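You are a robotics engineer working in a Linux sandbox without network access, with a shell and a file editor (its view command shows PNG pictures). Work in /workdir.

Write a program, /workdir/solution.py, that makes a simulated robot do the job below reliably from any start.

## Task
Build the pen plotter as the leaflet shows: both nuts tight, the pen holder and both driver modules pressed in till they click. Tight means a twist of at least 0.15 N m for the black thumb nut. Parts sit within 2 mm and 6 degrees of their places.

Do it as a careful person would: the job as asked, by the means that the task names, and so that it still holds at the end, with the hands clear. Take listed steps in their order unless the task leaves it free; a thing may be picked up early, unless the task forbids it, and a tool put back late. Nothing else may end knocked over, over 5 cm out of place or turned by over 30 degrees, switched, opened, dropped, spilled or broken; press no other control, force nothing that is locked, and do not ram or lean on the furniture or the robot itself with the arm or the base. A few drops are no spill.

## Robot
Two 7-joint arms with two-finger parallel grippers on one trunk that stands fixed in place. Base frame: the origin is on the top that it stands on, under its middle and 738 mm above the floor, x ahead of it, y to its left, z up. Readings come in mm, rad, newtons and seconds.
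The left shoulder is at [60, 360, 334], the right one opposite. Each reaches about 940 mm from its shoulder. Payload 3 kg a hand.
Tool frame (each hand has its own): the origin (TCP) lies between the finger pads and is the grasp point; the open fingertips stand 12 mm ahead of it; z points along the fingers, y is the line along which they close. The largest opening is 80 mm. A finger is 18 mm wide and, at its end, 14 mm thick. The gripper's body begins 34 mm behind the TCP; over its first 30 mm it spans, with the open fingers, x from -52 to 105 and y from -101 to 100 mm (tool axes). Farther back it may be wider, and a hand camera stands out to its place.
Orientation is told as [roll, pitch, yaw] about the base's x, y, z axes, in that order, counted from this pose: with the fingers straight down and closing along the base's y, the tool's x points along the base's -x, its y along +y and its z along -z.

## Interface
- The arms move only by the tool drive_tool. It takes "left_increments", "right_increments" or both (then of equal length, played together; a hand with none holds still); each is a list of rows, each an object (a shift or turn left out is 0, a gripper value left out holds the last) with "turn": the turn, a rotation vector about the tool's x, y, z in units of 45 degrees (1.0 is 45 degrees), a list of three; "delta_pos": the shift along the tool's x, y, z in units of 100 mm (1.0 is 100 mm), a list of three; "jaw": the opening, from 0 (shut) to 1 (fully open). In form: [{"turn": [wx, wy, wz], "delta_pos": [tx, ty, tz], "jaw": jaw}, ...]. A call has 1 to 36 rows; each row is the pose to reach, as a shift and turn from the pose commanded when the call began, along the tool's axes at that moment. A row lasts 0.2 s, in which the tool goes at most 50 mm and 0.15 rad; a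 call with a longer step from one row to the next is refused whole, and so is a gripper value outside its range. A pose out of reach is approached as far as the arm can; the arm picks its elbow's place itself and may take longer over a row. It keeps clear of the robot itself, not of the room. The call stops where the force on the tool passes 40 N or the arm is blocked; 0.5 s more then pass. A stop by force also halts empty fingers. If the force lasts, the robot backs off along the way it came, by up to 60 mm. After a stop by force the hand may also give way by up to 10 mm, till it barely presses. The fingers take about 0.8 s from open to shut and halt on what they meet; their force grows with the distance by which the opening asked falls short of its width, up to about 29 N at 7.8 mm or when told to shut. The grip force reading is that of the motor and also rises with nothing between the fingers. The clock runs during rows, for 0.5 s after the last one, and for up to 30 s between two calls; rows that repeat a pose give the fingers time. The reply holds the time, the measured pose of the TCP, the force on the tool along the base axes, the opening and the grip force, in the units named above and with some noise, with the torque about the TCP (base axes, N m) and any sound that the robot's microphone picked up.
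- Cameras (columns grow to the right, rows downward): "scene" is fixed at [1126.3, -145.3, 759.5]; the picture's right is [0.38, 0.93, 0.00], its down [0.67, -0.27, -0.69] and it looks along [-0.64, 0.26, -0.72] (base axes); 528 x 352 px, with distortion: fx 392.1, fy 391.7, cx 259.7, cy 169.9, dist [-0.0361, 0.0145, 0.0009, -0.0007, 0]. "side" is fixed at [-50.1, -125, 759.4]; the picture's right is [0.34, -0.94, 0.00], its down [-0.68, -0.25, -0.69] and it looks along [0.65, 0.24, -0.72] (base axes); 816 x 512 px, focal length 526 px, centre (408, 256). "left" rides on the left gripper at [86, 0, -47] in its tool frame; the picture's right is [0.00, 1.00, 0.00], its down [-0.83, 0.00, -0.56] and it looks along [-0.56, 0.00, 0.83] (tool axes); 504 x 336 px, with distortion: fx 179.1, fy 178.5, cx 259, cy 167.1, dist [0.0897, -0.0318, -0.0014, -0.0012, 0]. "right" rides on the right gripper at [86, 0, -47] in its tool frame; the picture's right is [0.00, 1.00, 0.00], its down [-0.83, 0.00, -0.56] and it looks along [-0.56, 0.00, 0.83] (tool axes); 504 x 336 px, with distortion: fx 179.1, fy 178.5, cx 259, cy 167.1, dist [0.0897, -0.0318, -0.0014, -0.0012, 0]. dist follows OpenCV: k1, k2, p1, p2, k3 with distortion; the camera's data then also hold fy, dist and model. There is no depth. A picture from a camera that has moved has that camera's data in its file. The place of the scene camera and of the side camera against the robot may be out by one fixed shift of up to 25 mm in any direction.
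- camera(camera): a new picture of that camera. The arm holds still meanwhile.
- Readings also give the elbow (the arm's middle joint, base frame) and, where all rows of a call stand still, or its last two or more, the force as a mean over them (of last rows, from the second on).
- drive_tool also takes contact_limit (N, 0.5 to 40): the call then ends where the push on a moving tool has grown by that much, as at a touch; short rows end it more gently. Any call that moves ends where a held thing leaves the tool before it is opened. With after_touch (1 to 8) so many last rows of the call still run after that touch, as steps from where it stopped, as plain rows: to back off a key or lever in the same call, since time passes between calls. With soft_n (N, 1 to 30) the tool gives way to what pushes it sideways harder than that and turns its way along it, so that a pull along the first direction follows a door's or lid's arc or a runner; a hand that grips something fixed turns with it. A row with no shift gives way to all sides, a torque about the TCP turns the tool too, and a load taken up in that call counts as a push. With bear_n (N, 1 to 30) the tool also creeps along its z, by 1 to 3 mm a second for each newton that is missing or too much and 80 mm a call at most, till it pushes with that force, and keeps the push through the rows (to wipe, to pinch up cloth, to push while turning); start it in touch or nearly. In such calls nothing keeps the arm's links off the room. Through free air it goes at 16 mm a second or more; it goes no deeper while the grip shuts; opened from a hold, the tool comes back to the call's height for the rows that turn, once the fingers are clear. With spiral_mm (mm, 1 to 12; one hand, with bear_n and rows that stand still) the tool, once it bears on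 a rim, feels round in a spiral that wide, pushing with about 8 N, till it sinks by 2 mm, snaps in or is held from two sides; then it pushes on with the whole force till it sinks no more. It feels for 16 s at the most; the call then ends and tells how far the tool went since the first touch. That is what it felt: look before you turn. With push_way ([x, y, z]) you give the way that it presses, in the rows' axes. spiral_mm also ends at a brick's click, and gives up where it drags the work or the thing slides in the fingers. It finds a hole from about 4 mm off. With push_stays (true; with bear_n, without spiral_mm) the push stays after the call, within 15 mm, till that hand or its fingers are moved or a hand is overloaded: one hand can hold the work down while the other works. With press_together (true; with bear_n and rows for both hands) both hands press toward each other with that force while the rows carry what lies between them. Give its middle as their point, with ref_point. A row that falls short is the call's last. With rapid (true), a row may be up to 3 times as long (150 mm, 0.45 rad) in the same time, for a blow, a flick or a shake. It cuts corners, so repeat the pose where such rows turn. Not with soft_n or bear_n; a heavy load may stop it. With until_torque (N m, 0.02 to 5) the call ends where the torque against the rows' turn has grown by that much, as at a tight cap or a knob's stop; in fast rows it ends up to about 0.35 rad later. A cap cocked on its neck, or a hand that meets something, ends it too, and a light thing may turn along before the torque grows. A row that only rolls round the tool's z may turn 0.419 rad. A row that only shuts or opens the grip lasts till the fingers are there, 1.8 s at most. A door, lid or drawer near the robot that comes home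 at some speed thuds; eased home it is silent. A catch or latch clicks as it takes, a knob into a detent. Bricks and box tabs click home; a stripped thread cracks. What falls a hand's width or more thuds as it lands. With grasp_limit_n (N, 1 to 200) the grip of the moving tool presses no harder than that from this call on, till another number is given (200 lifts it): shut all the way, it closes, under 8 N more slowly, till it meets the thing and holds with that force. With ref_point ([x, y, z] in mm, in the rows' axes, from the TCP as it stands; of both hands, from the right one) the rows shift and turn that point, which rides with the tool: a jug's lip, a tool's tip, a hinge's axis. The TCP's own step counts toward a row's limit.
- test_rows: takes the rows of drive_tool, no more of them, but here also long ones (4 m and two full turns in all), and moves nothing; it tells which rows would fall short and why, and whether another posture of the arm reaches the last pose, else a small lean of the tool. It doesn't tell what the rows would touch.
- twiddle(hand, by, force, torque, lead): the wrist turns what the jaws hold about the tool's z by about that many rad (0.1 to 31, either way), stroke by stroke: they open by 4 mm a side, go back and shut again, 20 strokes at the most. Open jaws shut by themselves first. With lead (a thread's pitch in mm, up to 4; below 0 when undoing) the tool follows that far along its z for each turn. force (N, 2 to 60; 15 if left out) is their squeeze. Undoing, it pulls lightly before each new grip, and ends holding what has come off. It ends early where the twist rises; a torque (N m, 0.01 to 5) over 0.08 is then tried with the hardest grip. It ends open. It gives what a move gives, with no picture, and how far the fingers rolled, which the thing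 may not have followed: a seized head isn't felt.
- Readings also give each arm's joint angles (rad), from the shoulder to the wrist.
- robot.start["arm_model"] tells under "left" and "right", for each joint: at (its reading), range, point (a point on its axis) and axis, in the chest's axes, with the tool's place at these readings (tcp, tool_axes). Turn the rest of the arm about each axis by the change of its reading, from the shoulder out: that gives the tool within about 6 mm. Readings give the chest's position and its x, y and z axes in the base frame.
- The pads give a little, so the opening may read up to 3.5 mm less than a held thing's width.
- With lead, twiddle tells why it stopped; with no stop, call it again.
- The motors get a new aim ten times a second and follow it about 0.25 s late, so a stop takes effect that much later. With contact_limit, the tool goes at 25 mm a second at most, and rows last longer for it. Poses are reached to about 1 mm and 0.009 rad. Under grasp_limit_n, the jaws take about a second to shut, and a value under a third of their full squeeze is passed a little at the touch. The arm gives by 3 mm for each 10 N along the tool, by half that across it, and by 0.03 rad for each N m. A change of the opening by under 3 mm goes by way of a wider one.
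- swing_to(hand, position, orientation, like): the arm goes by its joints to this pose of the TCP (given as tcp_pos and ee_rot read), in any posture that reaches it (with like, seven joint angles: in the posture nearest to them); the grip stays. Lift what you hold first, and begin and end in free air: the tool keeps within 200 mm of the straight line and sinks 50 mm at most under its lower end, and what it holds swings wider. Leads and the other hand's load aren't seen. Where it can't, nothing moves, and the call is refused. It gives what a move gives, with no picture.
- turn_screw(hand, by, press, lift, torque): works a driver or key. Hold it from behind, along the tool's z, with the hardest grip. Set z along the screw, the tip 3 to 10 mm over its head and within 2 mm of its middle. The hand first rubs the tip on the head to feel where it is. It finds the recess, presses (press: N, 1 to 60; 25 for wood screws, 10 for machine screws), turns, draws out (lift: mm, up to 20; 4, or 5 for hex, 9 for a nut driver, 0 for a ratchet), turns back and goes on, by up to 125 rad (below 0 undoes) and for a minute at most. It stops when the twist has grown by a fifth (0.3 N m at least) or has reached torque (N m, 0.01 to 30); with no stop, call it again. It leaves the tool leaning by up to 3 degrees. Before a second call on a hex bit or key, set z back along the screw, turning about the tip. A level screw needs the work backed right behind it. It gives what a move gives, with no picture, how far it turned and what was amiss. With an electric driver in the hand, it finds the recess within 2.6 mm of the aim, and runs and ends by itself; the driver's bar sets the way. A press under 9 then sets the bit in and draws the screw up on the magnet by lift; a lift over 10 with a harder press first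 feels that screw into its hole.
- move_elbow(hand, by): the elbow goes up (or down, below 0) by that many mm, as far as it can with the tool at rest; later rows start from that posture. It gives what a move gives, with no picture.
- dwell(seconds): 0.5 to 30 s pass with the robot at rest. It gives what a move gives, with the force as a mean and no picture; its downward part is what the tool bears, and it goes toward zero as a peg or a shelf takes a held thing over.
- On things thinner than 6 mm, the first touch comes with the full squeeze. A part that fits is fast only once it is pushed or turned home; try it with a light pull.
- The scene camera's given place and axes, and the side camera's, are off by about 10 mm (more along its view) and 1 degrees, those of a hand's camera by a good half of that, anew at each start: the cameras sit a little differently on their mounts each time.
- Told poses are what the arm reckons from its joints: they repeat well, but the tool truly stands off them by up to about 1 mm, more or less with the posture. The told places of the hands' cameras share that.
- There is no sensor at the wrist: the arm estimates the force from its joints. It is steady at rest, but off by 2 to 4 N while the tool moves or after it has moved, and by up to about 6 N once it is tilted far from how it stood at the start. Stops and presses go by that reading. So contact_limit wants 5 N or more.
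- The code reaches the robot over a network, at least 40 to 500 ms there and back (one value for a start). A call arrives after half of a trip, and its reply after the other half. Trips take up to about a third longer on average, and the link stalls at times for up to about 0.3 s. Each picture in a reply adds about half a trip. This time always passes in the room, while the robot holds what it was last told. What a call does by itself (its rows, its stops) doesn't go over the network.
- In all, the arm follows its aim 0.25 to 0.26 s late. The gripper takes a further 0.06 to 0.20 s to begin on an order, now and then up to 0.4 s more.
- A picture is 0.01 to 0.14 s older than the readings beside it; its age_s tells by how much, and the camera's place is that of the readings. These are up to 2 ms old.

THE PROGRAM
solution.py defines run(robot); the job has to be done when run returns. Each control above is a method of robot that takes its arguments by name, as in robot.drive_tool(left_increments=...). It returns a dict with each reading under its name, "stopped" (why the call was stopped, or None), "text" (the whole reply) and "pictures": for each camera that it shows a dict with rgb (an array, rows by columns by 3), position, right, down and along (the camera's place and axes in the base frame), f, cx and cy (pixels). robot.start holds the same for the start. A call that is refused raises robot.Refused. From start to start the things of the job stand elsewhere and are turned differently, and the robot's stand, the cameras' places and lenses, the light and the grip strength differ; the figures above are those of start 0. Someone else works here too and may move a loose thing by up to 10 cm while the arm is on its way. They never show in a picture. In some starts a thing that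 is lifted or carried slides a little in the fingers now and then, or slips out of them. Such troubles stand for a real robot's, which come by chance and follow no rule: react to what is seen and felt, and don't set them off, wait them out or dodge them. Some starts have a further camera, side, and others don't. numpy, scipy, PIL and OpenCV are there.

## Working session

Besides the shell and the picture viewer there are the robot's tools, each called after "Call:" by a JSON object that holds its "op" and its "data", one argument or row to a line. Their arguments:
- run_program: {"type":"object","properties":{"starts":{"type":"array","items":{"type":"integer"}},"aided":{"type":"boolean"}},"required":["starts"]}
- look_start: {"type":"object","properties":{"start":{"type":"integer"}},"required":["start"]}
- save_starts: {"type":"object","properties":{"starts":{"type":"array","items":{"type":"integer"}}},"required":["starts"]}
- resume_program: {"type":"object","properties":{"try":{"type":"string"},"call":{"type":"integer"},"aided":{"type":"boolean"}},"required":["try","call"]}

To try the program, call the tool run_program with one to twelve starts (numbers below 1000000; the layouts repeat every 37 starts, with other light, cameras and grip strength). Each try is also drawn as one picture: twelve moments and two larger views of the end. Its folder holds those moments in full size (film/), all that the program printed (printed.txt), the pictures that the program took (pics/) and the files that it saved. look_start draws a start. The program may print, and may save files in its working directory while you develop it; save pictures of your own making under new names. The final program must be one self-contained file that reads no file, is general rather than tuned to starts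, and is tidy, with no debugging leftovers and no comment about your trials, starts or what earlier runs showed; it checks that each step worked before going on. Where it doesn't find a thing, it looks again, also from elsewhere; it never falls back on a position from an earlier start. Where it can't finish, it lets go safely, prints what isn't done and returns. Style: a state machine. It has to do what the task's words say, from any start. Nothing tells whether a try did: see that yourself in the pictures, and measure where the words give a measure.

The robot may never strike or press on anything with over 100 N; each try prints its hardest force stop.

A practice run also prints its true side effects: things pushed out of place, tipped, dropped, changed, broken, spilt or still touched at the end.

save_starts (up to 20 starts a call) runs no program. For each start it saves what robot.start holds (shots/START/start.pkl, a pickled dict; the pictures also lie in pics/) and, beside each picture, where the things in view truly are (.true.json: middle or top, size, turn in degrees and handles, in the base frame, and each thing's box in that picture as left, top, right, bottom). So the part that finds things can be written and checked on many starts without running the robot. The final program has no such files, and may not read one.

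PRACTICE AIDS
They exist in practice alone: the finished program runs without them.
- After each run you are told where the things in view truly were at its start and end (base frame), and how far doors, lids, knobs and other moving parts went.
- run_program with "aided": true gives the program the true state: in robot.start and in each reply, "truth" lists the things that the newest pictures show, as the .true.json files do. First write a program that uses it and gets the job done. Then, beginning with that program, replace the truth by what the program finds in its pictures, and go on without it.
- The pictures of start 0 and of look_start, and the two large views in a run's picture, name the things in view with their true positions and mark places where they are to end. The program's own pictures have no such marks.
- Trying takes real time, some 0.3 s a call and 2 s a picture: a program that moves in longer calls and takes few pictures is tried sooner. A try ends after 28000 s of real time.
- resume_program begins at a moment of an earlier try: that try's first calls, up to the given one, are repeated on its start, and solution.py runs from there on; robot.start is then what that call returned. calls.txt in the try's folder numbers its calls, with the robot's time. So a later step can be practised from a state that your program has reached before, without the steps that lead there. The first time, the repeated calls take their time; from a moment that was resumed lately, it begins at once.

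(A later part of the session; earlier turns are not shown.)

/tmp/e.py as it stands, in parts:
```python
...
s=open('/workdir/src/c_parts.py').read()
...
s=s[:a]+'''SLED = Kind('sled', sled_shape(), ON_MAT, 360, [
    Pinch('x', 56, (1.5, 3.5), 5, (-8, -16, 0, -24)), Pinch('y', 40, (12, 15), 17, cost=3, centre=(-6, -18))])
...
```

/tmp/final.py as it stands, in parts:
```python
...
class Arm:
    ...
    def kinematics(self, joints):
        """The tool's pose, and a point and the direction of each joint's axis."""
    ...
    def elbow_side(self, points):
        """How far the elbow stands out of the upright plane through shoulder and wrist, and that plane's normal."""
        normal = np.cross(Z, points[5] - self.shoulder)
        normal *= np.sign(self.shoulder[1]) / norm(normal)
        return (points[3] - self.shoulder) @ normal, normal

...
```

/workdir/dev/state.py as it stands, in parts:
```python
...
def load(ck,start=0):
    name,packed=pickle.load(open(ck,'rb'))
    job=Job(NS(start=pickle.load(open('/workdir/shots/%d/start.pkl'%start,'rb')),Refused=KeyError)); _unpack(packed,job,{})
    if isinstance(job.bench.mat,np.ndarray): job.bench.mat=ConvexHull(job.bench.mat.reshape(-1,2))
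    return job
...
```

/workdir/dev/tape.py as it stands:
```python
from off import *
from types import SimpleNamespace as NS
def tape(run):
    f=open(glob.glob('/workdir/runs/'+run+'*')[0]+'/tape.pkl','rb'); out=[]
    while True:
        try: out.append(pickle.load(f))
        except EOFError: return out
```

```bash
cd /workdir; cat src/j_plan.py | grep -v "^ *log("; ls runs | tr '\n' ' '
```

```text
# ----------------------------------------------------------------------------
# Planning: which part is moved next, where to, and by which grip
# ----------------------------------------------------------------------------

AWKWARD = 35
DRAG_PITCHES = (0, 20, -20, 40, -40)


@dataclass
class Plan:
    """A move of a part. At both ends a symmetric part counts as turned about its own axis."""
    part: Thing
    step: Step
    arm: Arm
    grip: Grip
    cost: float
    source_turn: float = 0
    target_turn: float = 0


class Mover:
    """Plans the moves of one part, as if the `absent` things weren't there. Grips that failed before cost more."""

    def __init__(self, bench, part, setbacks, *absent, cramped=False):
        self.bench, self.part, self.kind, self.cramped = bench, part, part.kind, cramped
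        self.setbacks = [plan for plan in setbacks if plan.part is part]
        self.cloud = bench.cloud(part, *absent)
        self.pickups = {}

    @cached_property
    def free_grips(self):
        return free_grips(self.kind, self.part.T, self.cramped)

    @cached_property
    def room(self):
        relief = Relief(self.cloud, 0)
        return relief, relief.room(0), relief.room(40)

    def handicap(self, arm, grip):
        earlier = [apart(plan.grip.tool, grip.tool) for plan in self.setbacks
                   if plan.arm is arm and plan.grip.plumb == grip.plumb]
        return grip.cost + 25 * (arm.side == 'right') + sum(5 + 20 * (mm < 4 and angle < 5) for mm, angle in earlier)

    def stance(self, arm, T, grip, turns):
        """The least cost of holding the part in the pose T by a grip, and the turn that gives it."""
        return min((stance_cost(arm, T @ pose(yaw=turn) @ grip.tool, grip, self.cloud), turn) for turn in turns)

    def pickup(self, arm, grip):
        key = arm.side, id(grip)
        if key not in self.pickups:
            self.pickups[key] = self.stance(arm, self.part.T, grip, self.kind.turns(self.part.T) if grip.plumb else [0])
        return self.pickups[key]

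    def direct(self, step, arms, source=None):
        """The best plan straight to a step's seat from where the part lies, or from `source`; None if there is none."""
        seat, best = self.bench.seat(step), None
        if source is not None or self.kind.stands(self.part.T):
            grips = plumb_grips(self.kind)
        else:
            grips = [grip for grip in (self.free_grips if self.kind is PEN else [])
                     if lean_of(grip.tool @ DOWN) < 75 and grip.tool[2, 3] > step.stroke]
        for arm, grip in itertools.product(arms, grips):
            lean = lean_of(grip.tool @ DOWN)
            cost, bound = self.handicap(arm, grip) + 0.2 * max(0, lean - 45), best.cost if best else np.inf
            if cost >= bound or step.fastening == 'screw' and lean > 1:
                continue
            pickup = (self.pickup(arm, grip) if source is None
                      else self.stance(arm, source, grip, self.kind.turns(source)))
            if cost + pickup[0] < bound:
                delivery = self.stance(arm, seat, grip, self.kind.turns(seat))
                if cost + pickup[0] + delivery[0] < bound:
                    best = Plan(self.part, step, arm, grip, cost + pickup[0] + delivery[0], pickup[1], delivery[1])
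        return best

    def spots(self, T, count):
        """Costs and poses for the part on bare mat, as shifts of T, those with most room to topple in first."""
        relief, from_any, from_tall = self.room
        outline = np.vstack([apply(N, self.kind.cloud) for N in (T, self.kind.toppled(T))])[:, :2]
        centre = apply(T, self.kind.middle)[:2]
        places = grid_of((280, 760, -120, 330), 0, 20).reshape(-1, 3)[:, :2]
        room = from_any[relief.cells(places[:, None] + np.unique(np.round((outline - centre) / 8), axis=0) * 8)].min(1)
        from_tall = from_tall[relief.cells(places)]
        on_mat = -outside(self.bench.mat, places[:, None] + farthest_apart(outline, 8) - centre).max(1)
        costs = (0.25 * (130 - from_tall).clip(0) + 0.5 * (45 - room).clip(0) + 0.2 * (50 - on_mat).clip(0) +
                 0.02 * norm(places - self.part.middle[:2], axis=1) + 0.2 * (norm(places - HUB, axis=1) - 200).clip(0))
        chosen = []
        for k in np.argsort(costs):
            if len(chosen) < count and min(room[k] - 6, on_mat[k]) > 12:
                chosen += [k] * all(norm(places[k] - places[j]) > 50 for j in chosen)
        return [(costs[k], shifted(T, (*(places[k] - centre), 0))) for k in chosen]

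    def stopover(self, arms, yaw, suits):
        """A plan that takes a standing part to a spot on the mat that `suits`, or None."""
        for _, spot in self.spots(pose(z=MAT_TOP, yaw=yaw), 8):
            plan = self.direct(Step('stopover', self.kind, None, spot, 0), arms)
            if plan and suits(spot):
                return plan
        return None

    def landing(self, arm, grip, start, bound=np.inf):
        """The best plan, of a cost under `bound`, to lay the part on the mat from a grip at the tool pose `start`."""
        options = []
        for cost, T in itertools.islice(landings(self.kind, grip), 0, 6, 5):
            for heading in range(0, 360, 30) if cost < bound else ():
                options += [(cost + 0.4 * more, spot) for more, spot in self.spots(pose(yaw=heading) @ T, 3)]
        best = None
        for cost, spot in sorted(options, key=lambda option: option[0]):
            tool = spot @ grip.tool
            cost += 0.02 * abs(arm.heading(tool) - arm.heading(start))
            cost += sum(5 * (apart(plan.step.seat, spot)[0] < 40) for plan in self.setbacks)
            cost += stance_cost(arm, tool, grip, self.cloud) if cost < bound else 0
            if cost < bound and reachable(arm, arm.line(raised(start, 100), raised(tool, 100), 30), self.cloud):
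                best, bound = Plan(self.part, Step('landing', self.kind, None, spot, 0), arm, grip, cost), cost
        return best

    def righting(self, arms):
        """The best plan to take the part as it lies to the mat, as nearly upright as one move can; or None."""
        options = [(self.handicap(arm, grip), next(landings(self.kind, grip), [np.inf])[0], arm, grip)
                   for grip in self.free_grips for arm in arms]
        best, bound, tried = None, np.inf, 0
        for cost, least, arm, grip in sorted(options, key=lambda option: option[0] + option[1]):
            if cost + least + 10 >= bound or tried == (5 if best else 15):
                break
            cost += self.pickup(arm, grip)[0]
            if cost + least + 10 < bound:
                tried += 1
                plan = self.landing(arm, grip, self.part.T @ grip.tool, bound - cost)
                if plan:
                    best, bound = plan, cost + plan.cost
        return best

    def slides(self):
        """The longest level shift that nothing bars the part from, in each direction; those to most room first."""
        part, relief = self.part, self.room[0]
        points, centre = apply(part.T, self.kind.shape.probes), apply(part.T, self.kind.balance)
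        foot = points[:, 2].min()
        room = relief.room(foot + 4).clip(0, 45) + 0.5 * relief.room(foot + 40).clip(0, 110)
        near = [thing for thing in self.bench.known(part)
                if norm(thing.middle - centre) < 80 + thing.kind.size / 2 + self.kind.size]
        options = []
        for way in (pose(yaw=angle + yaw_of(self.bench.base.T))[:3, 0] for angle in np.arange(0, 360, 22.5)):
            rolls_off = self.kind.symmetry == ROUND and outside(self.bench.mat, (centre + 250 * way)[:2]) > 0
            gains = []
            for slide in np.outer(range(5, 71, 5), way):
                gaps = (thing.kind.room.distances(apply(inv(thing.T), points + slide + Z)).min() for thing in near)
                if outside(self.bench.mat, (centre + slide)[:2]) > -20 or min(gaps, default=0) < -1:
                    break
                gains.append((room[relief.cells(centre + slide)] - 0.1 * norm(slide) - 15 * rolls_off, slide))
            options += sorted(gains[1:], key=lambda gain: gain[0])[-1:]
        return [slide for _, slide in sorted(options, key=lambda option: -option[0])]

    def presses(self):
        """Poses of the shut hand that set its fingertips on the part, the most upright first."""
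        points, centre = apply(self.part.T, self.kind.cloud), apply(self.part.T, self.kind.balance)
        ends = farthest_apart(points * (1, 1, 0), 2) - centre
        spots = centre + np.vstack([0 * Z, 0.4 * ends, 0.7 * ends][:3 if self.kind.size > 40 else 1])
        for pitch, spot, heading in itertools.product(DRAG_PITCHES, spots, range(0, 360, 15)):
            top = points[norm((points - spot)[:, :2], axis=1) < 10, 2].max(initial=0)
            tool = hand_pose(*spot[:2], top, heading + yaw_of(self.bench.base.T), pitch)
            yield tool @ pose(x=9.5 * np.sign(pitch), z=-12)

    def drag(self, arms):
        """A plan to drag the part under the fingertips toward more room, or None."""
        earlier = [plan.step.seat for plan in self.setbacks if plan.step.name == 'drag']
        slides = [slide for slide in self.slides()
                  if all(apart(T, shifted(self.part.T, slide))[0] > 15 for T in earlier)]
        starts = []
        for tool, arm in itertools.product(self.presses(), arms):
            grip = Grip(inv(self.part.T) @ tool, 0, play=0)
            if stance_cost(arm, tool, grip, self.cloud) < np.inf:
                starts.append((arm, tool, grip))
        for share, slide, (arm, tool, grip) in itertools.product((1, 0.5), slides, starts):
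            stroke = [shifted(tool, share * slide * k / 5) for k in range(5, 0, -1)]
            if all(hand_clearance(T, hand_shape(0), self.cloud) > 2 for T in stroke):
                if stance_cost(arm, stroke[0], grip, self.cloud) < np.inf:
                    step = Step('drag', self.kind, None, shifted(self.part.T, share * slide), 0)
                    return Plan(self.part, step, arm, grip, 0)
        return None


def next_move(bench, left, right, step, setbacks):
    """The plan for a step's part: to its seat if that is handy, else to the mat, else a neighbour's out of the way."""
    arms, pen = [left, right], bench.of_kind(PEN)[0]
    loose = [thing for thing in bench.known(*bench.plotter()) if thing.kind.pinches]
    strays = [thing for thing in loose if BASE.shape.distances(
        apply(inv(bench.base.T), apply(thing.T, thing.kind.cloud)) * (1, 1, 0)).min() < 3]
    parts = [thing for thing in loose if thing.kind is step.kind]
    if step.kind is MODULE and pen.T is not None:
        parts.sort(key=lambda part: norm(part.middle - pen.middle))
    parts = ([part for part in parts if bench.has_entered(step, part.T)] or
             [part for part in parts if part in strays or not part.kind.stands(part.T)] or parts)
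    for stray in strays:
        plan = None if stray in parts else retrieval(bench, stray, arms, setbacks)
        if plan:
            return plan
    movers = [Mover(bench, part, setbacks) for part in parts]
    direct = [plan for plan in (mover.direct(step, [left]) for mover in movers) if plan]
    if step.kind is not MODULE:
        direct.sort(key=lambda plan: plan.cost)
    if direct and (direct[0].cost < AWKWARD or step.kind is PEN or bench.has_entered(step, direct[0].part.T)):
        return direct[0]
    for mover in movers:
        plan = detour(mover, step, arms, direct[0].cost - 12 if direct else np.inf)
        if plan:
            return plan
    for part in parts:
        plan = clearing(bench, part, loose, step, arms, setbacks)
        if plan:
            return plan
    return direct[0] if direct else next(filter(None, (retrieval(bench, p, arms, setbacks) for p in parts)), None)


def retrieval(bench, part, arms, setbacks):
    """A plan that gets a part out of a bad place: by a firm grip, by any grip at all, or by dragging."""
    mover = Mover(bench, part, setbacks)
    return mover.righting(arms) or Mover(bench, part, setbacks, cramped=True).righting(arms) or mover.drag(arms)


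def detour(mover, step, arms, bound):
    """A plan that brings a part to a place on the mat from which it goes to its seat at a cost under `bound`."""
    def suits(spot):
        onward = norm((spot - part.T)[:3, 3]) > 15 and mover.direct(step, arms[:1], spot)
        return onward and onward.cost < bound

    part = mover.part
    if not part.kind.stands(part.T):
        return mover.righting(arms)
    return mover.stopover(arms, yaw_of(mover.bench.seat(step)), suits) if part.kind.rest is ON_MAT else None


def clearing(bench, part, loose, step, arms, setbacks):
    """A plan that takes a loose neighbour out of the way of the fingers."""
    near = [thing for thing in loose if thing is not part and thing.kind.rest is ON_MAT
            and norm(thing.middle - part.middle) < 120 + thing.kind.size / 2]
    near.sort(key=lambda thing: norm(thing.middle - part.middle))
    for absent in [[thing] for thing in near] + list(itertools.combinations(near, 2)):
        mover = Mover(bench, part, setbacks, *absent)
        if part.kind.stands(part.T):
            plan = mover.direct(step, arms[:1])
            helps = plan and plan.cost < AWKWARD
        else:
            helps = any(mover.pickup(arms[0], grip)[0] < np.inf for grip in mover.free_grips)
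        for thing in absent if helps else ():
            mover = Mover(bench, thing, setbacks)
            plan = (mover.stopover(arms, yaw_of(thing.T), lambda spot: norm(spot[:3, 3] - part.middle) > 130)
                    if thing.kind.stands(thing.T) else mover.righting(arms))
            if plan:
                return plan
    return None


003_start1 004_start0 005_start0 006_start0 007_start0 008_start0 009_start0 009_start1 009_start11 009_start13 009_start2 009_start5 009_start7 009_start9 010_start1 011_start1 012_start1 013_start1 014_start1 015_start2 015_start3 015_start4 016_start10 016_start11 016_start12 016_start5 016_start6 016_start7 016_start8 016_start9 017_start10 017_start5 017_start8 018_start11 018_start4 018_start7 019_start1 019_start5 020_start18 020_start5 020_start8 021_start11 021_start2 021_start3 022_start3 023_start3 024_start12 024_start4 024_start6 024_start7 025_start13 025_start14 025_start15 025_start16 026_start10 026_start42 026_start45 026_start9 027_start45 
```

Call:
{"op": "run_program", "data": {
  "starts": [56,57,58,59,60,61]
}}

```text
start 56: the program ran to its end; ended at 988 s after 373 calls; force stops 0; side effects: none; picture: runs/028_start56/film.png
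truly, at the start (base frame, mm): plotter base middle [531.0, 130.0, 51.0], turned 14.0 degrees; bed sled middle [351.0, 171.0, 16.0], turned 3.0 degrees; paper bed middle [346.0, -30.0, 7.0], turned -5.0 degrees; plotter gantry middle [518.0, -30.0, 12.0], turned 3.0 degrees; sled motor middle [273.0, -22.0, 11.0], turned 1.0 degrees; spacer tube middle [292.0, 144.0, 34.0], turned 12.0 degrees; sled motor middle [219.0, 86.0, 11.0], turned 11.0 degrees; spacer tube middle [278.0, 200.0, 34.0], turned 17.0 degrees; controller board middle [686.0, -55.0, 10.0], turned 14.0 degrees; plotter pen middle [798.0, 174.0, 56.0], turned -10.0 degrees; black thumb nut middle [777.0, -43.0, 10.0], turned -26.0 degrees; black thumb nut middle [833.0, -58.0, 10.0], turned -3.0 degrees; driver module middle [731.0, 93.0, 22.0], turned -10.0 degrees; driver module middle [778.0, 84.0, 22.0], turned -10.0 degrees; pen holder middle [748.0, 185.0, 20.0], turned -10.0 degrees; pen plotter leaflet middle [428.0, 379.0, 135.0], turned -8.0 degrees
truly, at the end (base frame, mm): plotter base middle [530.0, 131.0, 51.0], turned 14.0 degrees; bed sled middle [530.0, 132.0, 32.0], turned 14.0 degrees; paper bed middle [529.0, 113.0, 45.0], turned 14.0 degrees; plotter gantry middle [523.0, 160.0, 92.0], turned 14.0 degrees; sled motor middle [538.0, 157.0, 35.0], turned 14.0 degrees; spacer tube middle [437.0, 139.0, 50.0], turned 27.0 degrees; sled motor middle [542.0, 170.0, 101.0], turned -76.0 degrees; spacer tube middle [608.0, 181.0, 50.0], turned 32.0 degrees; controller board middle [607.0, 97.0, 26.0], turned 13.0 degrees; plotter pen middle [530.0, 113.0, 100.0], turned -11.0 degrees; black thumb nut middle [437.0, 139.0, 99.0], turned 119.0 degrees; black thumb nut middle [608.0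, 182.0, 99.0], turned -166.0 degrees; driver module middle [592.0, 99.0, 38.0], turned 13.0 degrees; driver module middle [619.0, 106.0, 38.0], turned -167.0 degrees; pen holder middle [525.0, 130.0, 104.0], turned 15.0 degrees; pen plotter leaflet middle [428.0, 379.0, 135.0], turned -8.0 degrees
the sled is in place
searching for the motor
the sled motor is in place
the paper bed is in place
the controller is in place
the right module is in place
the left module is in place
the left spacer is in place
the right spacer is in place
the gantry is in place
the nut is set down
the left nut is in place
the nut is set down
the right nut is in place
the gantry motor is in place
the pen holder is in place
the pen is in place
the plotter is built

start 57: the program ran to its end; ended at 1285 s after 390 calls; force stops 0; side effects: none; picture: runs/028_start57/film.png
truly, at the start (base frame, mm): plotter base middle [512.0, 164.0, 51.0], turned 4.0 degrees; bed sled middle [319.0, 162.0, 16.0], turned 0.0 degrees; paper bed middle [388.0, 10.0, 7.0], turned 18.0 degrees; plotter gantry middle [555.0, -35.0, 12.0], turned -8.0 degrees; sled motor middle [271.0, 27.0, 11.0], turned -13.0 degrees; spacer tube middle [236.0, 103.0, 34.0], turned -31.0 degrees; sled motor middle [201.0, 26.0, 11.0], turned 10.0 degrees; spacer tube middle [384.0, 305.0, 34.0], turned 30.0 degrees; controller board middle [683.0, 87.0, 10.0], turned 3.0 degrees; plotter pen middle [747.0, 254.0, 56.0], turned -4.0 degrees; black thumb nut middle [783.0, 22.0, 10.0], turned 15.0 degrees; black thumb nut middle [774.0, 88.0, 10.0], turned -15.0 degrees; driver module middle [687.0, 167.0, 22.0], turned -4.0 degrees; driver module middle [735.0, 163.0, 22.0], turned -4.0 degrees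; pen holder middle [695.0, 260.0, 20.0], turned -4.0 degrees; pen plotter leaflet middle [526.0, 452.0, 135.0], turned 6.0 degrees
truly, at the end (base frame, mm): plotter base middle [511.0, 167.0, 51.0], turned 3.0 degrees; bed sled middle [511.0, 167.0, 32.0], turned 3.0 degrees; paper bed middle [506.0, 149.0, 45.0], turned 3.0 degrees; plotter gantry middle [509.0, 196.0, 92.0], turned 3.0 degrees; sled motor middle [524.0, 191.0, 35.0], turned 3.0 degrees; spacer tube middle [421.0, 191.0, 50.0], turned -17.0 degrees; sled motor middle [530.0, 203.0, 101.0], turned -86.0 degrees; spacer tube middle [597.0, 202.0, 50.0], turned 60.0 degrees; controller board middle [579.0, 119.0, 26.0], turned 3.0 degrees; plotter pen middle [507.0, 148.0, 100.0], turned -4.0 degrees; black thumb nut middle [421.0, 192.0, 99.0], turned -16.0 degrees; black thumb nut middle [597.0, 202.0, 99.0], turned -51.0 degrees; driver module middle [565.0, 124.0, 38.0], turned 3.0 degrees; driver module middle [593.0, 126.0, 38.0], turned -177.0 degrees; pen holder middle [505.0, 166.0, 104.0], turned 4.0 degrees; plotter parts rack middle [716.0, 228.0, 22.0], turned -5.0 degrees
searching for the motor
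searching for the spacer
the sled is in place
the sled motor is in place
the paper bed is in place
the controller is in place
the right module is in place
the left module is in place
approach: the left hand finds no clear way
the left spacer is in place
the right spacer is in place
the gantry is in place
the left nut is in place
the right nut is in place
the gantry motor is in place
the pen holder is in place
the pen is in place
the plotter is built

start 58: the program ran to its end; ended at 1023 s after 369 calls; force stops 0; side effects: none; picture: runs/028_start58/film.png
truly, at the start (base frame, mm): plotter base middle [530.0, 129.0, 51.0], turned 1.0 degrees; bed sled middle [330.0, 162.0, 16.0], turned 1.0 degrees; paper bed middle [359.0, 7.0, 7.0], turned -23.0 degrees; plotter gantry middle [537.0, -1.0, 12.0], turned -5.0 degrees; sled motor middle [279.0, -2.0, 11.0], turned -15.0 degrees; spacer tube middle [257.0, 136.0, 34.0], turned -4.0 degrees; sled motor middle [228.0, 74.0, 11.0], turned -4.0 degrees; spacer tube middle [365.0, 279.0, 34.0], turned 3.0 degrees; controller board middle [712.0, -34.0, 10.0], turned 1.0 degrees; plotter pen middle [746.0, 230.0, 56.0], turned 6.0 degrees; black thumb nut middle [846.0, 122.0, 10.0], turned 16.0 degrees; black thumb nut middle [835.0, 60.0, 10.0], turned -7.0 degrees; driver module middle [704.0, 133.0, 22.0], turned 6.0 degrees; driver module middle [752.0, 138.0, 22.0], turned 6.0 degrees; pen holder middle [694.0, 226.0, 20.0], turned 6.0 degrees; pen plotter leaflet middle [518.0, 440.0, 135.0], turned -4.0 degrees
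truly, at the end (base frame, mm): plotter base middle [530.0, 130.0, 51.0], turned 2.0 degrees; bed sled middle [530.0, 131.0, 32.0], turned 2.0 degrees; paper bed middle [525.0, 113.0, 45.0], turned 1.0 degrees; plotter gantry middle [529.0, 161.0, 92.0], turned 1.0 degrees; sled motor middle [544.0, 154.0, 35.0], turned 2.0 degrees; spacer tube middle [618.0, 162.0, 50.0], turned 12.0 degrees; sled motor middle [551.0, 166.0, 101.0], turned -89.0 degrees; spacer tube middle [442.0, 157.0, 50.0], turned 4.0 degrees; controller board middle [597.0, 80.0, 26.0], turned 1.0 degrees; plotter pen middle [525.0, 113.0, 100.0], turned 10.0 degrees; black thumb nut middle [617.0, 162.0, 99.0], turned 128.0 degrees; black thumb nut middle [441.0, 158.0, 99.0], turned -14.0 degrees; driver module middle [584.0, 86.0, 38.0], turned 1.0 degrees; driver module middle [612.0, 86.0, 38.0], turned 2.0 degrees; pen holder middle [525.0, 130.0, 104.0], turned 2.0 degrees; plotter parts rack middle [722.0, 197.0, 22.0], turned 7.0 degrees
the sled is in place
the sled motor is in place
the paper bed is in place
the controller is in place
the right module is in place
the left module is in place
the left spacer is in place
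approach: the left hand finds no clear way
the right spacer is in place
the gantry is in place
carry: the nut has left the fingers
searching for the nut
the left nut is in place
the nut is set down
the right nut is in place
the gantry motor is in place
the pen holder is in place
the pen is in place
the plotter is built

start 59: the program ran to its end; ended at 1297 s after 479 calls; force stops 0; side effects: none; picture: runs/028_start59/film.png
truly, at the start (base frame, mm): plotter base middle [518.0, 145.0, 51.0], turned 2.0 degrees; bed sled middle [339.0, 225.0, 16.0], turned -16.0 degrees; paper bed middle [340.0, 89.0, 7.0], turned 17.0 degrees; plotter gantry middle [533.0, -34.0, 12.0], turned -2.0 degrees; sled motor middle [334.0, -14.0, 11.0], turned 18.0 degrees; spacer tube middle [264.0, 114.0, 34.0], turned -12.0 degrees; sled motor middle [201.0, -20.0, 11.0], turned -14.0 degrees; spacer tube middle [262.0, 284.0, 34.0], turned -22.0 degrees; controller board middle [717.0, -39.0, 10.0], turned 24.0 degrees; plotter pen middle [746.0, 200.0, 56.0], turned 20.0 degrees; black thumb nut middle [843.0, 108.0, 10.0], turned 18.0 degrees; black thumb nut middle [788.0, -23.0, 10.0], turned 3.0 degrees; driver module middle [727.0, 96.0, 22.0], turned 20.0 degrees; driver module middle [773.0, 112.0, 22.0], turned 20.0 degrees; pen holder middle [696.0, 184.0, 20.0], turned 20.0 degrees; pen plotter leaflet middle [614.0, 392.0, 135.0], turned 2.0 degrees
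truly, at the end (base frame, mm): plotter base middle [519.0, 146.0, 51.0], turned 2.0 degrees; bed sled middle [519.0, 146.0, 32.0], turned 2.0 degrees; paper bed middle [514.0, 128.0, 45.0], turned 3.0 degrees; plotter gantry middle [518.0, 176.0, 92.0], turned 2.0 degrees; sled motor middle [532.0, 170.0, 35.0], turned 3.0 degrees; spacer tube middle [430.0, 173.0, 50.0], turned 3.0 degrees; sled motor middle [539.0, 182.0, 101.0], turned -88.0 degrees; spacer tube middle [605.0, 180.0, 50.0], turned 21.0 degrees; controller board middle [587.0, 97.0, 26.0], turned 2.0 degrees; plotter pen middle [515.0, 128.0, 99.0], turned 25.0 degrees; black thumb nut middle [606.0, 180.0, 99.0], turned 121.0 degrees; black thumb nut middle [430.0, 172.0, 99.0], turned 126.0 degrees; driver module middle [574.0, 103.0, 38.0], turned 2.0 degrees; driver module middle [601.0, 103.0, 38.0], turned 2.0 degrees; pen holder middle [514.0, 146.0, 103.0], turned 3.0 degrees; plotter parts rack middle [729.0, 162.0, 22.0], turned 20.0 degrees
the sled is in place
the sled motor is in place
searching for the bed
searching for the bed
the paper bed is in place
the controller is in place
the right module is in place
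the left module is in place
the left spacer is in place
the right spacer is in place
the gantry is in place
the nut is set down
the left nut is in place
the nut is set down
the right nut is in place
the gantry motor is in place
the holder is set down
searching for the holder
the holder is set down
searching for the holder
the pen holder is in place
the pen is in place
the plotter is built

start 60: the program ran to its end; ended at 912 s after 320 calls; force stops 0; side effects: none; picture: runs/028_start60/film.png
truly, at the start (base frame, mm): plotter base middle [538.0, 140.0, 51.0], turned 11.0 degrees; bed sled middle [351.0, 188.0, 16.0], turned -11.0 degrees; paper bed middle [365.0, -8.0, 7.0], turned 18.0 degrees; plotter gantry middle [550.0, -7.0, 12.0], turned -4.0 degrees; sled motor middle [284.0, 63.0, 11.0], turned 1.0 degrees; spacer tube middle [278.0, 258.0, 34.0], turned -38.0 degrees; sled motor middle [200.0, -10.0, 11.0], turned -21.0 degrees; spacer tube middle [286.0, 165.0, 34.0], turned 1.0 degrees; controller board middle [705.0, -50.0, 10.0], turned -5.0 degrees; plotter pen middle [782.0, 244.0, 56.0], turned -17.0 degrees; black thumb nut middle [782.0, -6.0, 10.0], turned -30.0 degrees; black thumb nut middle [851.0, 49.0, 10.0], turned -3.0 degrees; driver module middle [706.0, 171.0, 22.0], turned -17.0 degrees; driver module middle [751.0, 157.0, 22.0], turned -17.0 degrees; pen holder middle [733.0, 261.0, 20.0], turned -17.0 degrees; pen plotter leaflet middle [549.0, 428.0, 135.0], turned 0.0 degrees
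truly, at the end (base frame, mm): plotter base middle [538.0, 140.0, 51.0], turned 11.0 degrees; bed sled middle [538.0, 140.0, 32.0], turned 11.0 degrees; paper bed middle [536.0, 121.0, 45.0], turned 11.0 degrees; plotter gantry middle [532.0, 169.0, 92.0], turned 11.0 degrees; sled motor middle [284.0, 63.0, 11.0], turned 1.0 degrees; spacer tube middle [619.0, 186.0, 50.0], turned -38.0 degrees; sled motor middle [548.0, 165.0, 35.0], turned 11.0 degrees; spacer tube middle [446.0, 152.0, 50.0], turned 17.0 degrees; controller board middle [612.0, 102.0, 26.0], turned 11.0 degrees; plotter pen middle [782.0, 244.0, 56.0], turned -17.0 degrees; black thumb nut middle [782.0, -6.0, 10.0], turned -30.0 degrees; black thumb nut middle [446.0, 152.0, 99.0], turned -170.0 degrees; driver module middle [598.0, 105.0, 38.0], turned -170.0 degrees; driver module middle [625.0, 110.0, 38.0], turned -169.0 degrees; pen holder middle [733.0, 261.0, 20.0], turned -17.0 degrees; pen plotter leaflet middle [549.0, 428.0, 135.0], turned 0.0 degrees
 finds no clear way
finish: the left hand finds no clear way
finish: the left hand finds no clear way
finish: the left hand finds no clear way
finish: the left hand finds no clear way
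finish: the left hand finds no clear way
finish: the left hand finds no clear way
finish: the left hand finds no clear way
finish: the left hand finds no clear way
finish: the left hand finds no clear way
finish: the left hand finds no clear way
finish: the left hand finds no clear way
finish: the left hand finds no clear way
finish: the left hand finds no clear way
finish: the left hand finds no clear way
finish: the left hand finds no clear way
finish: the left hand finds no clear way
finish: the left hand finds no clear way
finish: the left hand finds no clear way
finish: the left hand finds no clear way
finish: the left hand finds no clear way
finish: the left hand finds no clear way
finish: the left hand finds no clear way
finish: the left hand finds no clear way
finish: the left hand finds no clear way
finish: the left hand finds no clear way
finish: the left hand finds no clear way
finish: the left hand finds no clear way
finish: the left hand finds no clear way
finish: the left hand finds no clear way
finish: the left hand finds no clear way
finish: the left hand finds no clear way
finish: the left hand finds no clear way
finish: the left hand finds no clear way
finish: the left hand finds no clear way
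finish: the left hand finds no clear way
finish: the left hand finds no clear way
finish: the left hand finds no clear way
finish: the left hand finds no clear way
finish: the left hand finds no clear way
finish: the left hand finds no clear way
finish: the left hand finds no clear way
finish: the left hand finds no clear way
finish: the left hand finds no clear way
finish: the left hand finds no clear way
finish: the left hand finds no clear way
finish: the left hand finds no clear way
finish: the left hand finds no clear way
finish: the left hand finds no clear way
finish: the left hand finds no clear way
finish: the left hand finds no clear way
finish: the left hand finds no clear way
finish: the left hand finds no clear way
finish: the left hand finds no clear way
finish: the left hand finds no clear way
finish: the left hand finds no clear way
finish: the left hand finds no clear way
finish: the left hand finds no clear way
finish: the left hand finds no clear way
finish: the left hand finds no clear way
not done: left nut, right nut, gantry motor, pen holder, pen

start 61: the program ran to its end; ended at 1325 s after 455 calls; force stops 0; side effects: none; picture: runs/028_start61/film.png
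truly, at the start (base frame, mm): plotter base middle [510.0, 128.0, 51.0], turned 0.0 degrees; bed sled middle [339.0, 182.0, 16.0], turned 6.0 degrees; paper bed middle [342.0, -16.0, 7.0], turned 1.0 degrees; plotter gantry middle [542.0, -33.0, 12.0], turned 7.0 degrees; sled motor middle [268.0, -42.0, 11.0], turned 0.0 degrees; spacer tube middle [235.0, 134.0, 34.0], turned -21.0 degrees; sled motor middle [196.0, 137.0, 11.0], turned -1.0 degrees; spacer tube middle [277.0, 161.0, 34.0], turned -12.0 degrees; controller board middle [708.0, -45.0, 10.0], turned 19.0 degrees; plotter pen middle [735.0, 177.0, 56.0], turned 7.0 degrees; black thumb nut middle [797.0, 0.0, 10.0], turned -7.0 degrees; black thumb nut middle [818.0, 147.0, 10.0], turned -13.0 degrees; driver module middle [694.0, 79.0, 22.0], turned 7.0 degrees; driver module middle [742.0, 85.0, 22.0], turned 7.0 degrees; pen holder middle [683.0, 173.0, 20.0], turned 7.0 degrees; pen plotter leaflet middle [475.0, 378.0, 135.0], turned 1.0 degrees
truly, at the end (base frame, mm): plotter base middle [510.0, 128.0, 51.0], turned 0.0 degrees; bed sled middle [510.0, 128.0, 32.0], turned 0.0 degrees; paper bed middle [505.0, 110.0, 45.0], turned 0.0 degrees; plotter gantry middle [510.0, 158.0, 92.0], turned 1.0 degrees; sled motor middle [524.0, 152.0, 35.0], turned 0.0 degrees; spacer tube middle [597.0, 159.0, 50.0], turned -6.0 degrees; sled motor middle [531.0, 163.0, 101.0], turned -90.0 degrees; spacer tube middle [422.0, 157.0, 50.0], turned 3.0 degrees; controller board middle [577.0, 76.0, 26.0], turned 0.0 degrees; plotter pen middle [505.0, 110.0, 100.0], turned 17.0 degrees; black thumb nut middle [598.0, 159.0, 99.0], turned -32.0 degrees; black thumb nut middle [422.0, 157.0, 99.0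], turned -56.0 degrees; driver module middle [563.0, 82.0, 38.0], turned 0.0 degrees; driver module middle [591.0, 82.0, 38.0], turned 0.0 degrees; pen holder middle [504.0, 127.0, 103.0], turned 0.0 degrees; pen plotter leaflet middle [475.0, 378.0, 135.0], turned 1.0 degrees
the sled is in place
carry: the motor has left the fingers
searching for the motor
the motor is set down
searching for the motor
the motor is set down
searching for the motor
the sled motor is in place
the paper bed is in place
searching for the controller
the controller is in place
the right module is in place
the left module is in place
the left spacer is in place
the right spacer is in place
the gantry is in place
the left nut is in place
the nut is set down
the right nut is in place
the gantry motor is in place
the pen holder is in place
the pen is in place
the plotter is built
```

```bash
cd /workdir; uniq -c runs/028_start60/printed.txt | cut -c1-250; tail -50 runs/028_start60/calls.txt | tr '\n' ';'; ls runs/028_start60 runs/028_start60/film; ls runs/028_start60/pics | grep png | tail -12 | tr '\n' ' '; cat src/i_ways.py
```

```text
      1 the sled is in place
      1 the sled motor is in place
      1 the paper bed is in place
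      1 the controller is in place
      1 the right module is in place
      1 the left module is in place
      1 approach: the left hand finds no clear way
      1 the left spacer is in place
      1 the right spacer is in place
      1 the gantry is in place
      1 the nut is set down
      1 tighten: the left hand was stopped in row 5 (left hand): the arm was blocked (forearm on something outside); the commanded pose is now the measured one
      1 back_off: the left hand was stopped in row 4 (left hand): the arm was blocked (forearm on something outside); the commanded pose is now the measured one
      1 searching for the nut
      1 search: the left hand finds no clear way
     11 approach: the left hand finds no clear way
      1 cannot get on with the left nut
     65 finish: the left hand finds no clear way
      1 not done: left nut, right nut, gantry motor, pen holder, pen
271 858.3 s move_elbow;272 859.4 s move_elbow;273 860.4 s move_elbow;274 861.4 s move_elbow;275 862.5 s move_elbow;276 863.6 s move_elbow;277 864.8 s move_elbow;278 865.9 s move_elbow;279 867.1 s move_elbow;280 868.2 s move_elbow;281 869.4 s move_elbow;282 870.4 s move_elbow;283 871.5 s move_elbow;284 872.7 s move_elbow;285 873.8 s move_elbow;286 875.0 s move_elbow;287 876.1 s move_elbow;288 877.3 s move_elbow;289 878.4 s move_elbow;290 879.4 s move_elbow;291 880.4 s move_elbow;292 881.6 s move_elbow;293 882.8 s move_elbow;294 883.9 s move_elbow;295 885.0 s move_elbow;296 886.1 s move_elbow;297 887.2 s move_elbow;298 888.2 s move_elbow;299 889.3 s move_elbow;300 890.3 s move_elbow;301 891.3 s move_elbow;302 892.4 s move_elbow;303 893.5 s move_elbow;304 894.6 s move_elbow;305 895.6 s move_elbow;306 896.8 s move_elbow;307 897.9 s move_elbow;308 898.9 s move_elbow;309 899.9 s move_elbow;310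 901.0 s move_elbow;311 902.0 s move_elbow;312 903.0 s move_elbow;313 904.1 s move_elbow;314 905.1 s move_elbow;315 906.2 s move_elbow;316 907.4 s move_elbow;317 908.5 s move_elbow;318 909.5 s move_elbow;319 910.7 s move_elbow;320 911.7 s move_elbow;runs/028_start60:
calls.txt
film
film.png
pics
printed.txt
solution.py

runs/028_start60/film:
00_0s.png
01_28s.png
02_83s.png
03_111s.png
04_142s.png
05_188s.png
06_267s.png
07_335s.png
08_416s.png
09_589s.png
10_741s.png
11_912s.png
230_left.png 232_left.png 236_left.png 240_left.png 247_left.png 249_left.png 253_left.png 256_left.png 258_left.png 265_left.png 270_left.png 275_left.png # ----------------------------------------------------------------------------
# Ways: poses and paths that keep hand, arm and load clear of everything on the bench
# ----------------------------------------------------------------------------

HUB = (480, 70)
MARGIN = 16
HOVER = 100
BERTH = 115


def hand_clearance(tool, hand, cloud):
    """How far the hand stands off the bench top and the points of the cloud."""
    points = apply(inv(tool), cloud[norm(cloud - apply(tool, (20, 0, -70)), axis=1) < 175])
    lowest = tool[2, 3] + (hand.boxes * tool[2, :3]).min(1).sum(1).min()
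    return min(lowest - MAT_TOP, hand.distances(points).min() if len(points) else np.inf)


def arm_clearance(arm, joints, cloud):
    """How far the wrist and the forearm stand off the bench top, the points of the cloud and the other arm."""
    tool, points, _ = arm.kinematics(joints)
    corners = [apply(tool, (0, 0, -175)), apply(tool, (0, 0, -240)), points[5], points[3]]
    least = min(corner[2] for corner in corners)
    cloud = cloud[cloud[:, 2] > least - ARM_RADIUS - 30]
    for (a, b), (others, berth) in itertools.product(zip(corners, corners[1:]), ((cloud, 0), (arm.neighbour, BERTH))):
        share = np.clip((others - a) @ (b - a) / ((b - a) @ (b - a)), 0, 1)
        least = min(least, norm(others - a - np.outer(share, b - a), axis=1).min(initial=np.inf) - berth)
    return least - ARM_RADIUS


def stance_cost(arm, tool, grip, cloud):
    """What speaks against bringing the open hand to this pose for a grip."""
    if norm(apply(tool, WRIST) - arm.shoulder) > 810:
        return np.inf
    hand, away = hand_shape(grip.opening), grip.away(tool)
    hand.boxes[0, 1, 1], hand.boxes[2, 0, 1] = -grip.width / 2, grip.width / 2
    if hand_clearance(tool, hand, cloud) < 0.7:
        return np.inf
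    room = min(hand_clearance(shifted(tool, away * lift), hand, cloud) for lift in range(6, HOVER, 16))
    joints = arm.posture(tool) if room > 2.5 else None
    if joints is None or arm.posture(shifted(tool, away * HOVER), joints) is None:
        return np.inf
    arm_room = arm_clearance(arm, joints, cloud)
    if arm_room < 4:
        return np.inf
    to_limits = min(*(joints - arm.limits[:, 0]), *(arm.limits[:, 1] - joints), joints[5] - LEAST_BEND)
    cramped = 2.5 * max(0, 7 - room) + 1.5 * max(0, 15 - arm_room) + 20 * max(0, 0.3 - to_limits)
    return cramped + 0.02 * abs(heading_of(tool) + 20)


def reachable(arm, poses, cloud, joints=None):
    """Whether the arm can pass through the poses without a leap, clear of the cloud."""
    for k, T in enumerate(poses):
        before, joints = joints, arm.posture(T, joints)
        if joints is None or arm_clearance(arm, joints, cloud) < 2 or k and np.abs(joints - before).max() > 0.8:
            return False
    return True


class Relief:
    """For each place on the bench, the height from which on nothing is within a margin."""
    CELL = 4

    def __init__(self, cloud, margin, floor=0):
        heights = np.zeros((400, 400))
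        np.maximum.at(heights, self.cells(cloud), cloud[:, 2])
        self.heights = np.maximum(floor, ndimage.maximum_filter(heights, 2 * margin // self.CELL + 1) + margin)

    def cells(self, points):
        return tuple(np.moveaxis(np.clip(points[..., :2] / self.CELL + (50, 200), 0, 399).astype(int), -1, 0))

    def room(self, height):
        """For each place, its distance from the nearest one that is higher than `height`."""
        return ndimage.distance_transform_edt(self.heights <= height, self.CELL)

    def rise(self, points):
        """By how much the points must go up to be clear."""
        return (self.heights[self.cells(points)] - points[:, 2]).max()


def way(arm, goal, cloud, floor, load=None):
    """Corners of a way straight up, across and straight down to the goal. A load (points in the tool frame) goes
    no higher than it must to pass above `floor` and clear of the cloud."""
    relief, start = Relief(cloud, MARGIN, floor), arm.aim
    body = hand_shape(FULL_OPEN).cloud(14) if load is None else np.vstack([hand_shape(arm.gap).cloud(14), load])
    hub = (HUB[0], HUB[1] * np.sign(arm.shoulder[1]), min(start[2, 3], goal[2, 3]))
    levelled = [hand_pose(*T[:3, 3], heading_of(T)) for T in (start, goal)]
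    detours = ([], [outward(arm, start, goal)], levelled, [frame(T[:3, :3], hub) for T in (start, goal)],
               [levelled[0], *(frame(T[:3, :3], hub) for T in levelled), levelled[1]])
    slopes = -16 * (np.abs(np.arange(-30, 31)) - 3).clip(0)
    for extra, detour in itertools.product((0, 60, 140), detours):
        poses = [start] + arm.lines([start, *detour, goal], 8)
        rises = np.array([relief.rise(apply(T, body)) + extra for T in poses])
        rises[[0, -1]] = rises[[0, -1]].clip(0)
        heights = np.array([T[2, 3] for T in poses]) + (rises.clip(0) if load is None else rises)
        heights = ndimage.grey_dilation(heights, structure=slopes, mode='nearest')
        corners = [raised(T, height - T[2, 3]) for T, height in zip(poses, heights)]
        corners = corners[:-1:3] + corners[-1:] + [goal]
        if reachable(arm, corners[min(2, len(corners) - 1):], cloud, arm.joints):
            return corners
    raise Trouble(f'the {arm.side} hand finds no clear way')


def thinned(poses, step):
    """As few of the poses as keep them within a step of each other, and within 3 mm of all that are left out."""
    kept, skipped = poses[:1], []
    for T in poses[1:]:
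        chord = T[:3, 3] - kept[-1][:3, 3]
        astray = any(norm(np.cross((S - kept[-1])[:3, 3], chord)) > 3 * norm(chord) for S in skipped)
        if skipped and (astray or norm(chord) > step or apart(kept[-1], T)[1] > 7):
            kept, skipped = kept + skipped[-1:], []
        skipped.append(T)
    return kept + skipped[-1:]


def outward(arm, start, goal):
    """A pose between two others, at a comfortable distance from the shoulder."""
    poses = arm.line(start, goal, 30)
    middle = poses[len(poses) // 2]
    offset = (middle[:3, 3] - arm.shoulder) * (1, 1, 0)
    return shifted(middle, offset * (480 / norm(offset) - 1))


def lookouts(arm, bench, point, distance, count=3):
    """Tool poses from which the hand's camera sees a point from well different sides, in the order of their turn."""
    cloud, hand, options = bench.cloud(), hand_shape(FULL_OPEN), []
    for heading, pitch, more in itertools.product(range(0, 360, 30), (0, 15, 30, -15), (0, 30, 60)):
        tool = hand_pose(*point, heading, pitch) @ pose(z=-distance - more)
        eye = (tool @ CAMERA)[:3, 3]
        hidden = any(thing.kind.shape.hides(apply(inv(thing.T), eye), apply(inv(thing.T), [point]), 0)[0]
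                     for thing in bench.known())
        options.append((0.1 * more + 0.1 * abs(pitch) + 10 * hidden, unit(eye - point), tool))
    chosen = []
    while options and len(chosen) < count:
        options.sort(key=lambda option: option[0] - 20 * min([norm(option[1] - side) for side, _ in chosen] + [0.8]))
        _, side, tool = options.pop(0)
        if tool[0, 3] > 200 and hand_clearance(tool, hand, cloud) > 20 and reachable(arm, [tool], cloud):
            if arm.posture(tool)[3] < 2.65 and reachable(arm, [raised(tool, 50)], cloud):
                chosen.append((side, tool))
    tools = sorted((tool for _, tool in chosen), key=arm.heading)
    return tools[::-1] if tools and arm.heading(arm.aim) > np.mean([arm.heading(T) for T in tools]) else tools
```

View /workdir/runs/028_start60/film.png

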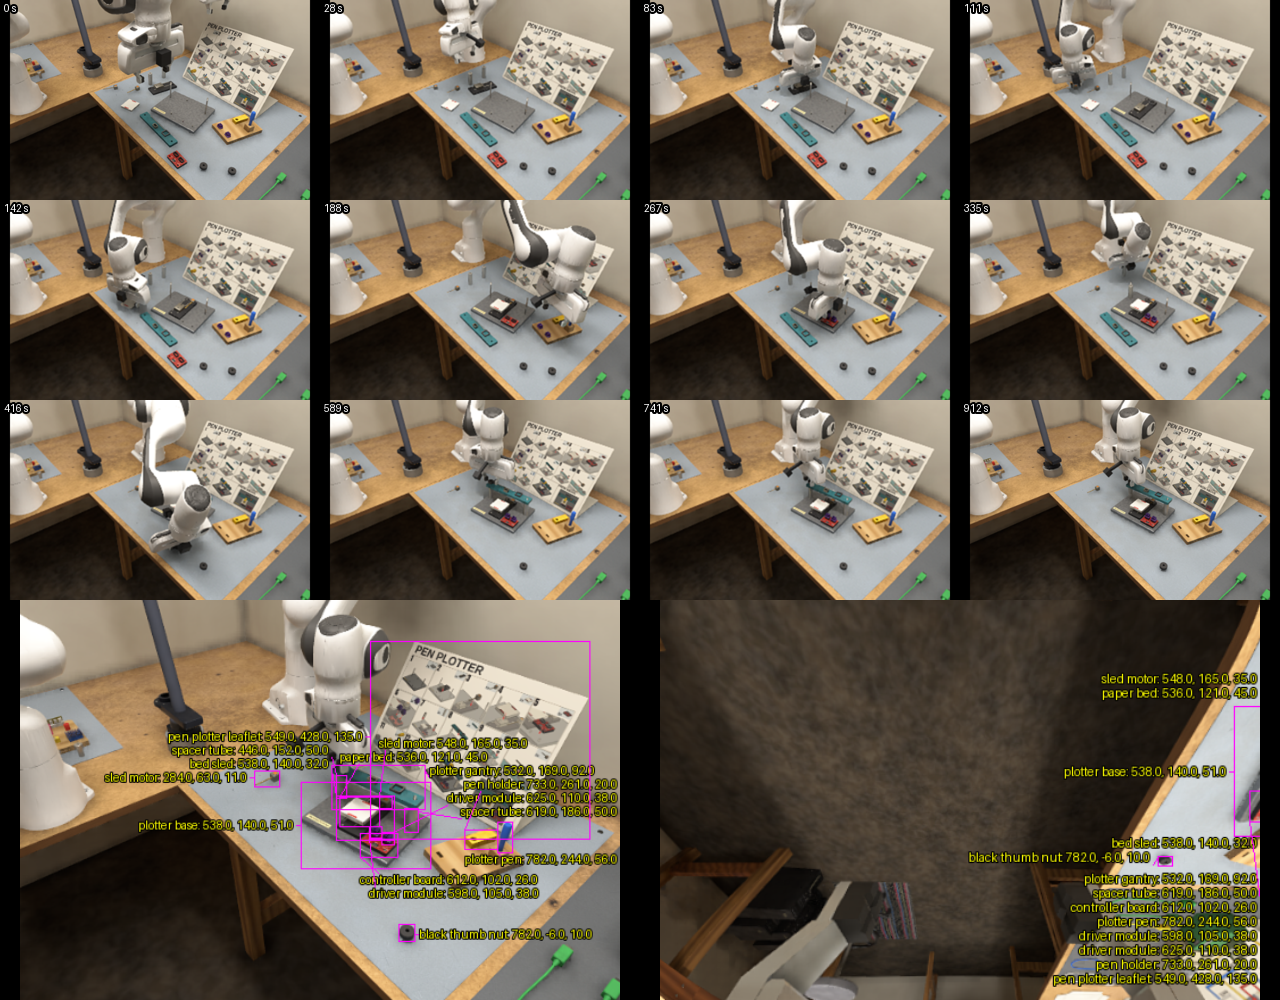

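```bash
cd /workdir; sed -n 205,250p runs/028_start60/calls.txt | tr '\n' ';'; python3 -c "
import cv2,numpy as np
a=[cv2.imread('runs/028_start60/film/%s.png'%n) for n in ('09_589s','10_741s')]
print(a[0].shape); cv2.imwrite('v/see.png',np.hstack(a))"; ls runs/028_start60/pics | grep json | tail -5; cat runs/028_start60/pics/275_left.json
```

```text
205 402.4 s drive_tool;206 410.4 s drive_tool;207 414.4 s drive_tool;208 414.4 s camera;209 415.8 s drive_tool;210 417.8 s drive_tool;211 418.8 s drive_tool;212 420.1 s drive_tool;213 422.8 s drive_tool;214 422.9 s camera;215 424.6 s drive_tool;216 424.6 s camera;217 426.2 s drive_tool;218 428.2 s drive_tool;219 429.3 s drive_tool;220 429.4 s camera;221 430.7 s drive_tool;222 435.1 s drive_tool;223 435.1 s camera;224 436.9 s drive_tool;225 437.0 s camera;226 438.1 s drive_tool;227 440.2 s drive_tool;228 442.2 s drive_tool;229 483.6 s twiddle;230 483.6 s camera;231 484.6 s drive_tool;232 485.5 s drive_tool;233 543.3 s twiddle;234 543.4 s camera;235 544.4 s drive_tool;236 545.4 s drive_tool;237 588.7 s twiddle;238 589.0 s camera;239 591.3 s drive_tool;240 593.0 s drive_tool;241 593.7 s drive_tool;242 595.0 s drive_tool;243 596.1 s drive_tool;244 597.2 s move_elbow;245 620.0 s move_elbow;246 641.2 s move_elbow;247 663.0 s move_elbow;248 683.5 s move_elbow;249 703.6 s move_elbow;250 720.0 s move_elbow;(400, 640, 3)
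256_left.json
258_left.json
265_left.json
270_left.json
275_left.json
{"position": [466.5, 67.8, 158.7], "right": [-0.9707, -0.2402, -0.0084], "down": [-0.2025, 0.7986, 0.5668], "along": [-0.1294, 0.5519, -0.8238], "f": 179.1, "cx": 259.0, "cy": 167.1, "fy": 178.5, "dist": [0.0897, -0.0318, -0.0014, -0.0012, 0], "model": "radial", "age_s": 0.041}
```

View /workdir/v/see.png

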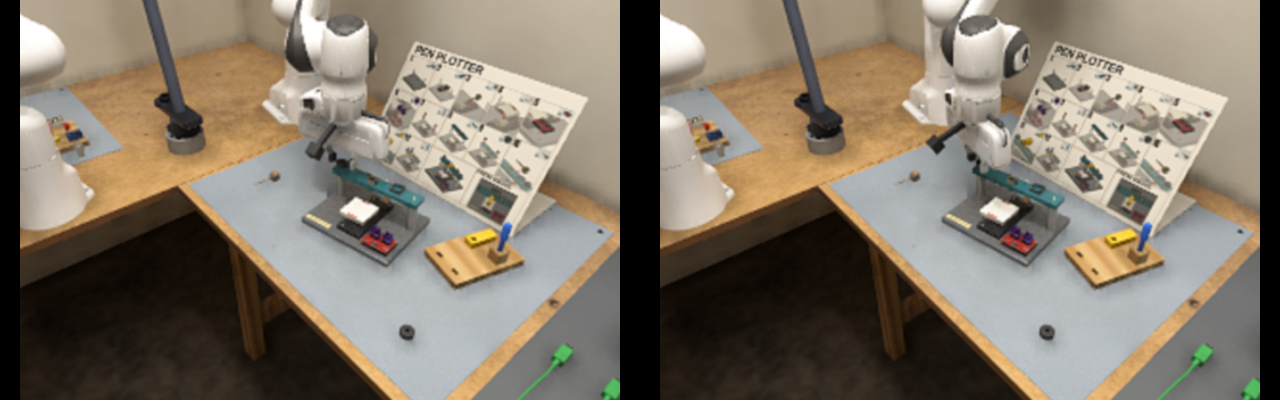

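```bash
cd /workdir/dev; export OMP_NUM_THREADS=1 OPENBLAS_NUM_THREADS=1; timeout 200 python3 - <<'EOF'
from tape import *
for run in ('026_start9','026_start10','026_start42','026_start45','027_start45'):
    T=tape(run); arm=Arm(NS(start=pickle.load(open('/workdir/shots/0/start.pkl','rb'))),'left'); out=[]
    for k,(name,kw,rep) in enumerate(T):
        if name=='twiddle' and isinstance(rep,dict):
            for r in (T[k-1][2],rep):
                if 'left_joint angles' not in r: continue
                j=np.array(r['left_joint angles']); pts=arm.kinematics(j)[1]
                out.append('%s%.0f(y%.0f)'%('>' if r is rep else ' ',arm.elbow_side(pts)[0],r['left_elbow'][1]))
    print(run,''.join(out))
EOF
```

```text
026_start9  -7(y305)>3(y315) 3(y316)>7(y319) 6(y319)>7(y318) -3(y293)>91(y396) 90(y397)>30(y330) 30(y330)>43(y344) 41(y342)>47(y349)
026_start10  2(y328)>4(y329) 3(y329)>5(y330) 4(y331)>6(y331) 5(y331)>4(y331) -33(y267)>82(y396) 82(y395)>27(y333) 27(y335)>38(y347) 38(y347)>45(y354)
026_start42  -4(y325)>1(y331) 1(y331)>4(y333) 3(y334)>5(y335) 4(y335)>3(y333) 1(y329)>3(y332) -5(y316)>85(y419) 85(y418)>28(y354) 27(y352)>27(y353) -6(y315)>20(y344) -24(y295)>4(y323) -44(y204)>4(y254) 4(y255)>4(y255) -4(y251)>23(y279)
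026_start45  5(y323)>43(y364) 43(y365)>50(y372) 48(y371)>26(y347) 27(y347)>24(y345) 25(y346)>26(y347) 27(y348)>24(y345) 25(y346)>22(y344) 21(y332)>103(y424) 103(y424)>32(y344) 32(y345)>41(y355) 41(y355)>50(y364) 50(y365)>61(y377) 61(y377)>70(y386) 71(y388)>82(y400) 83(y401)>94(y414) 2(y309)>89(y405)
027_start45  21(y332)>104(y424) 15(y325)>99(y419) 13(y322)>30(y342)
```

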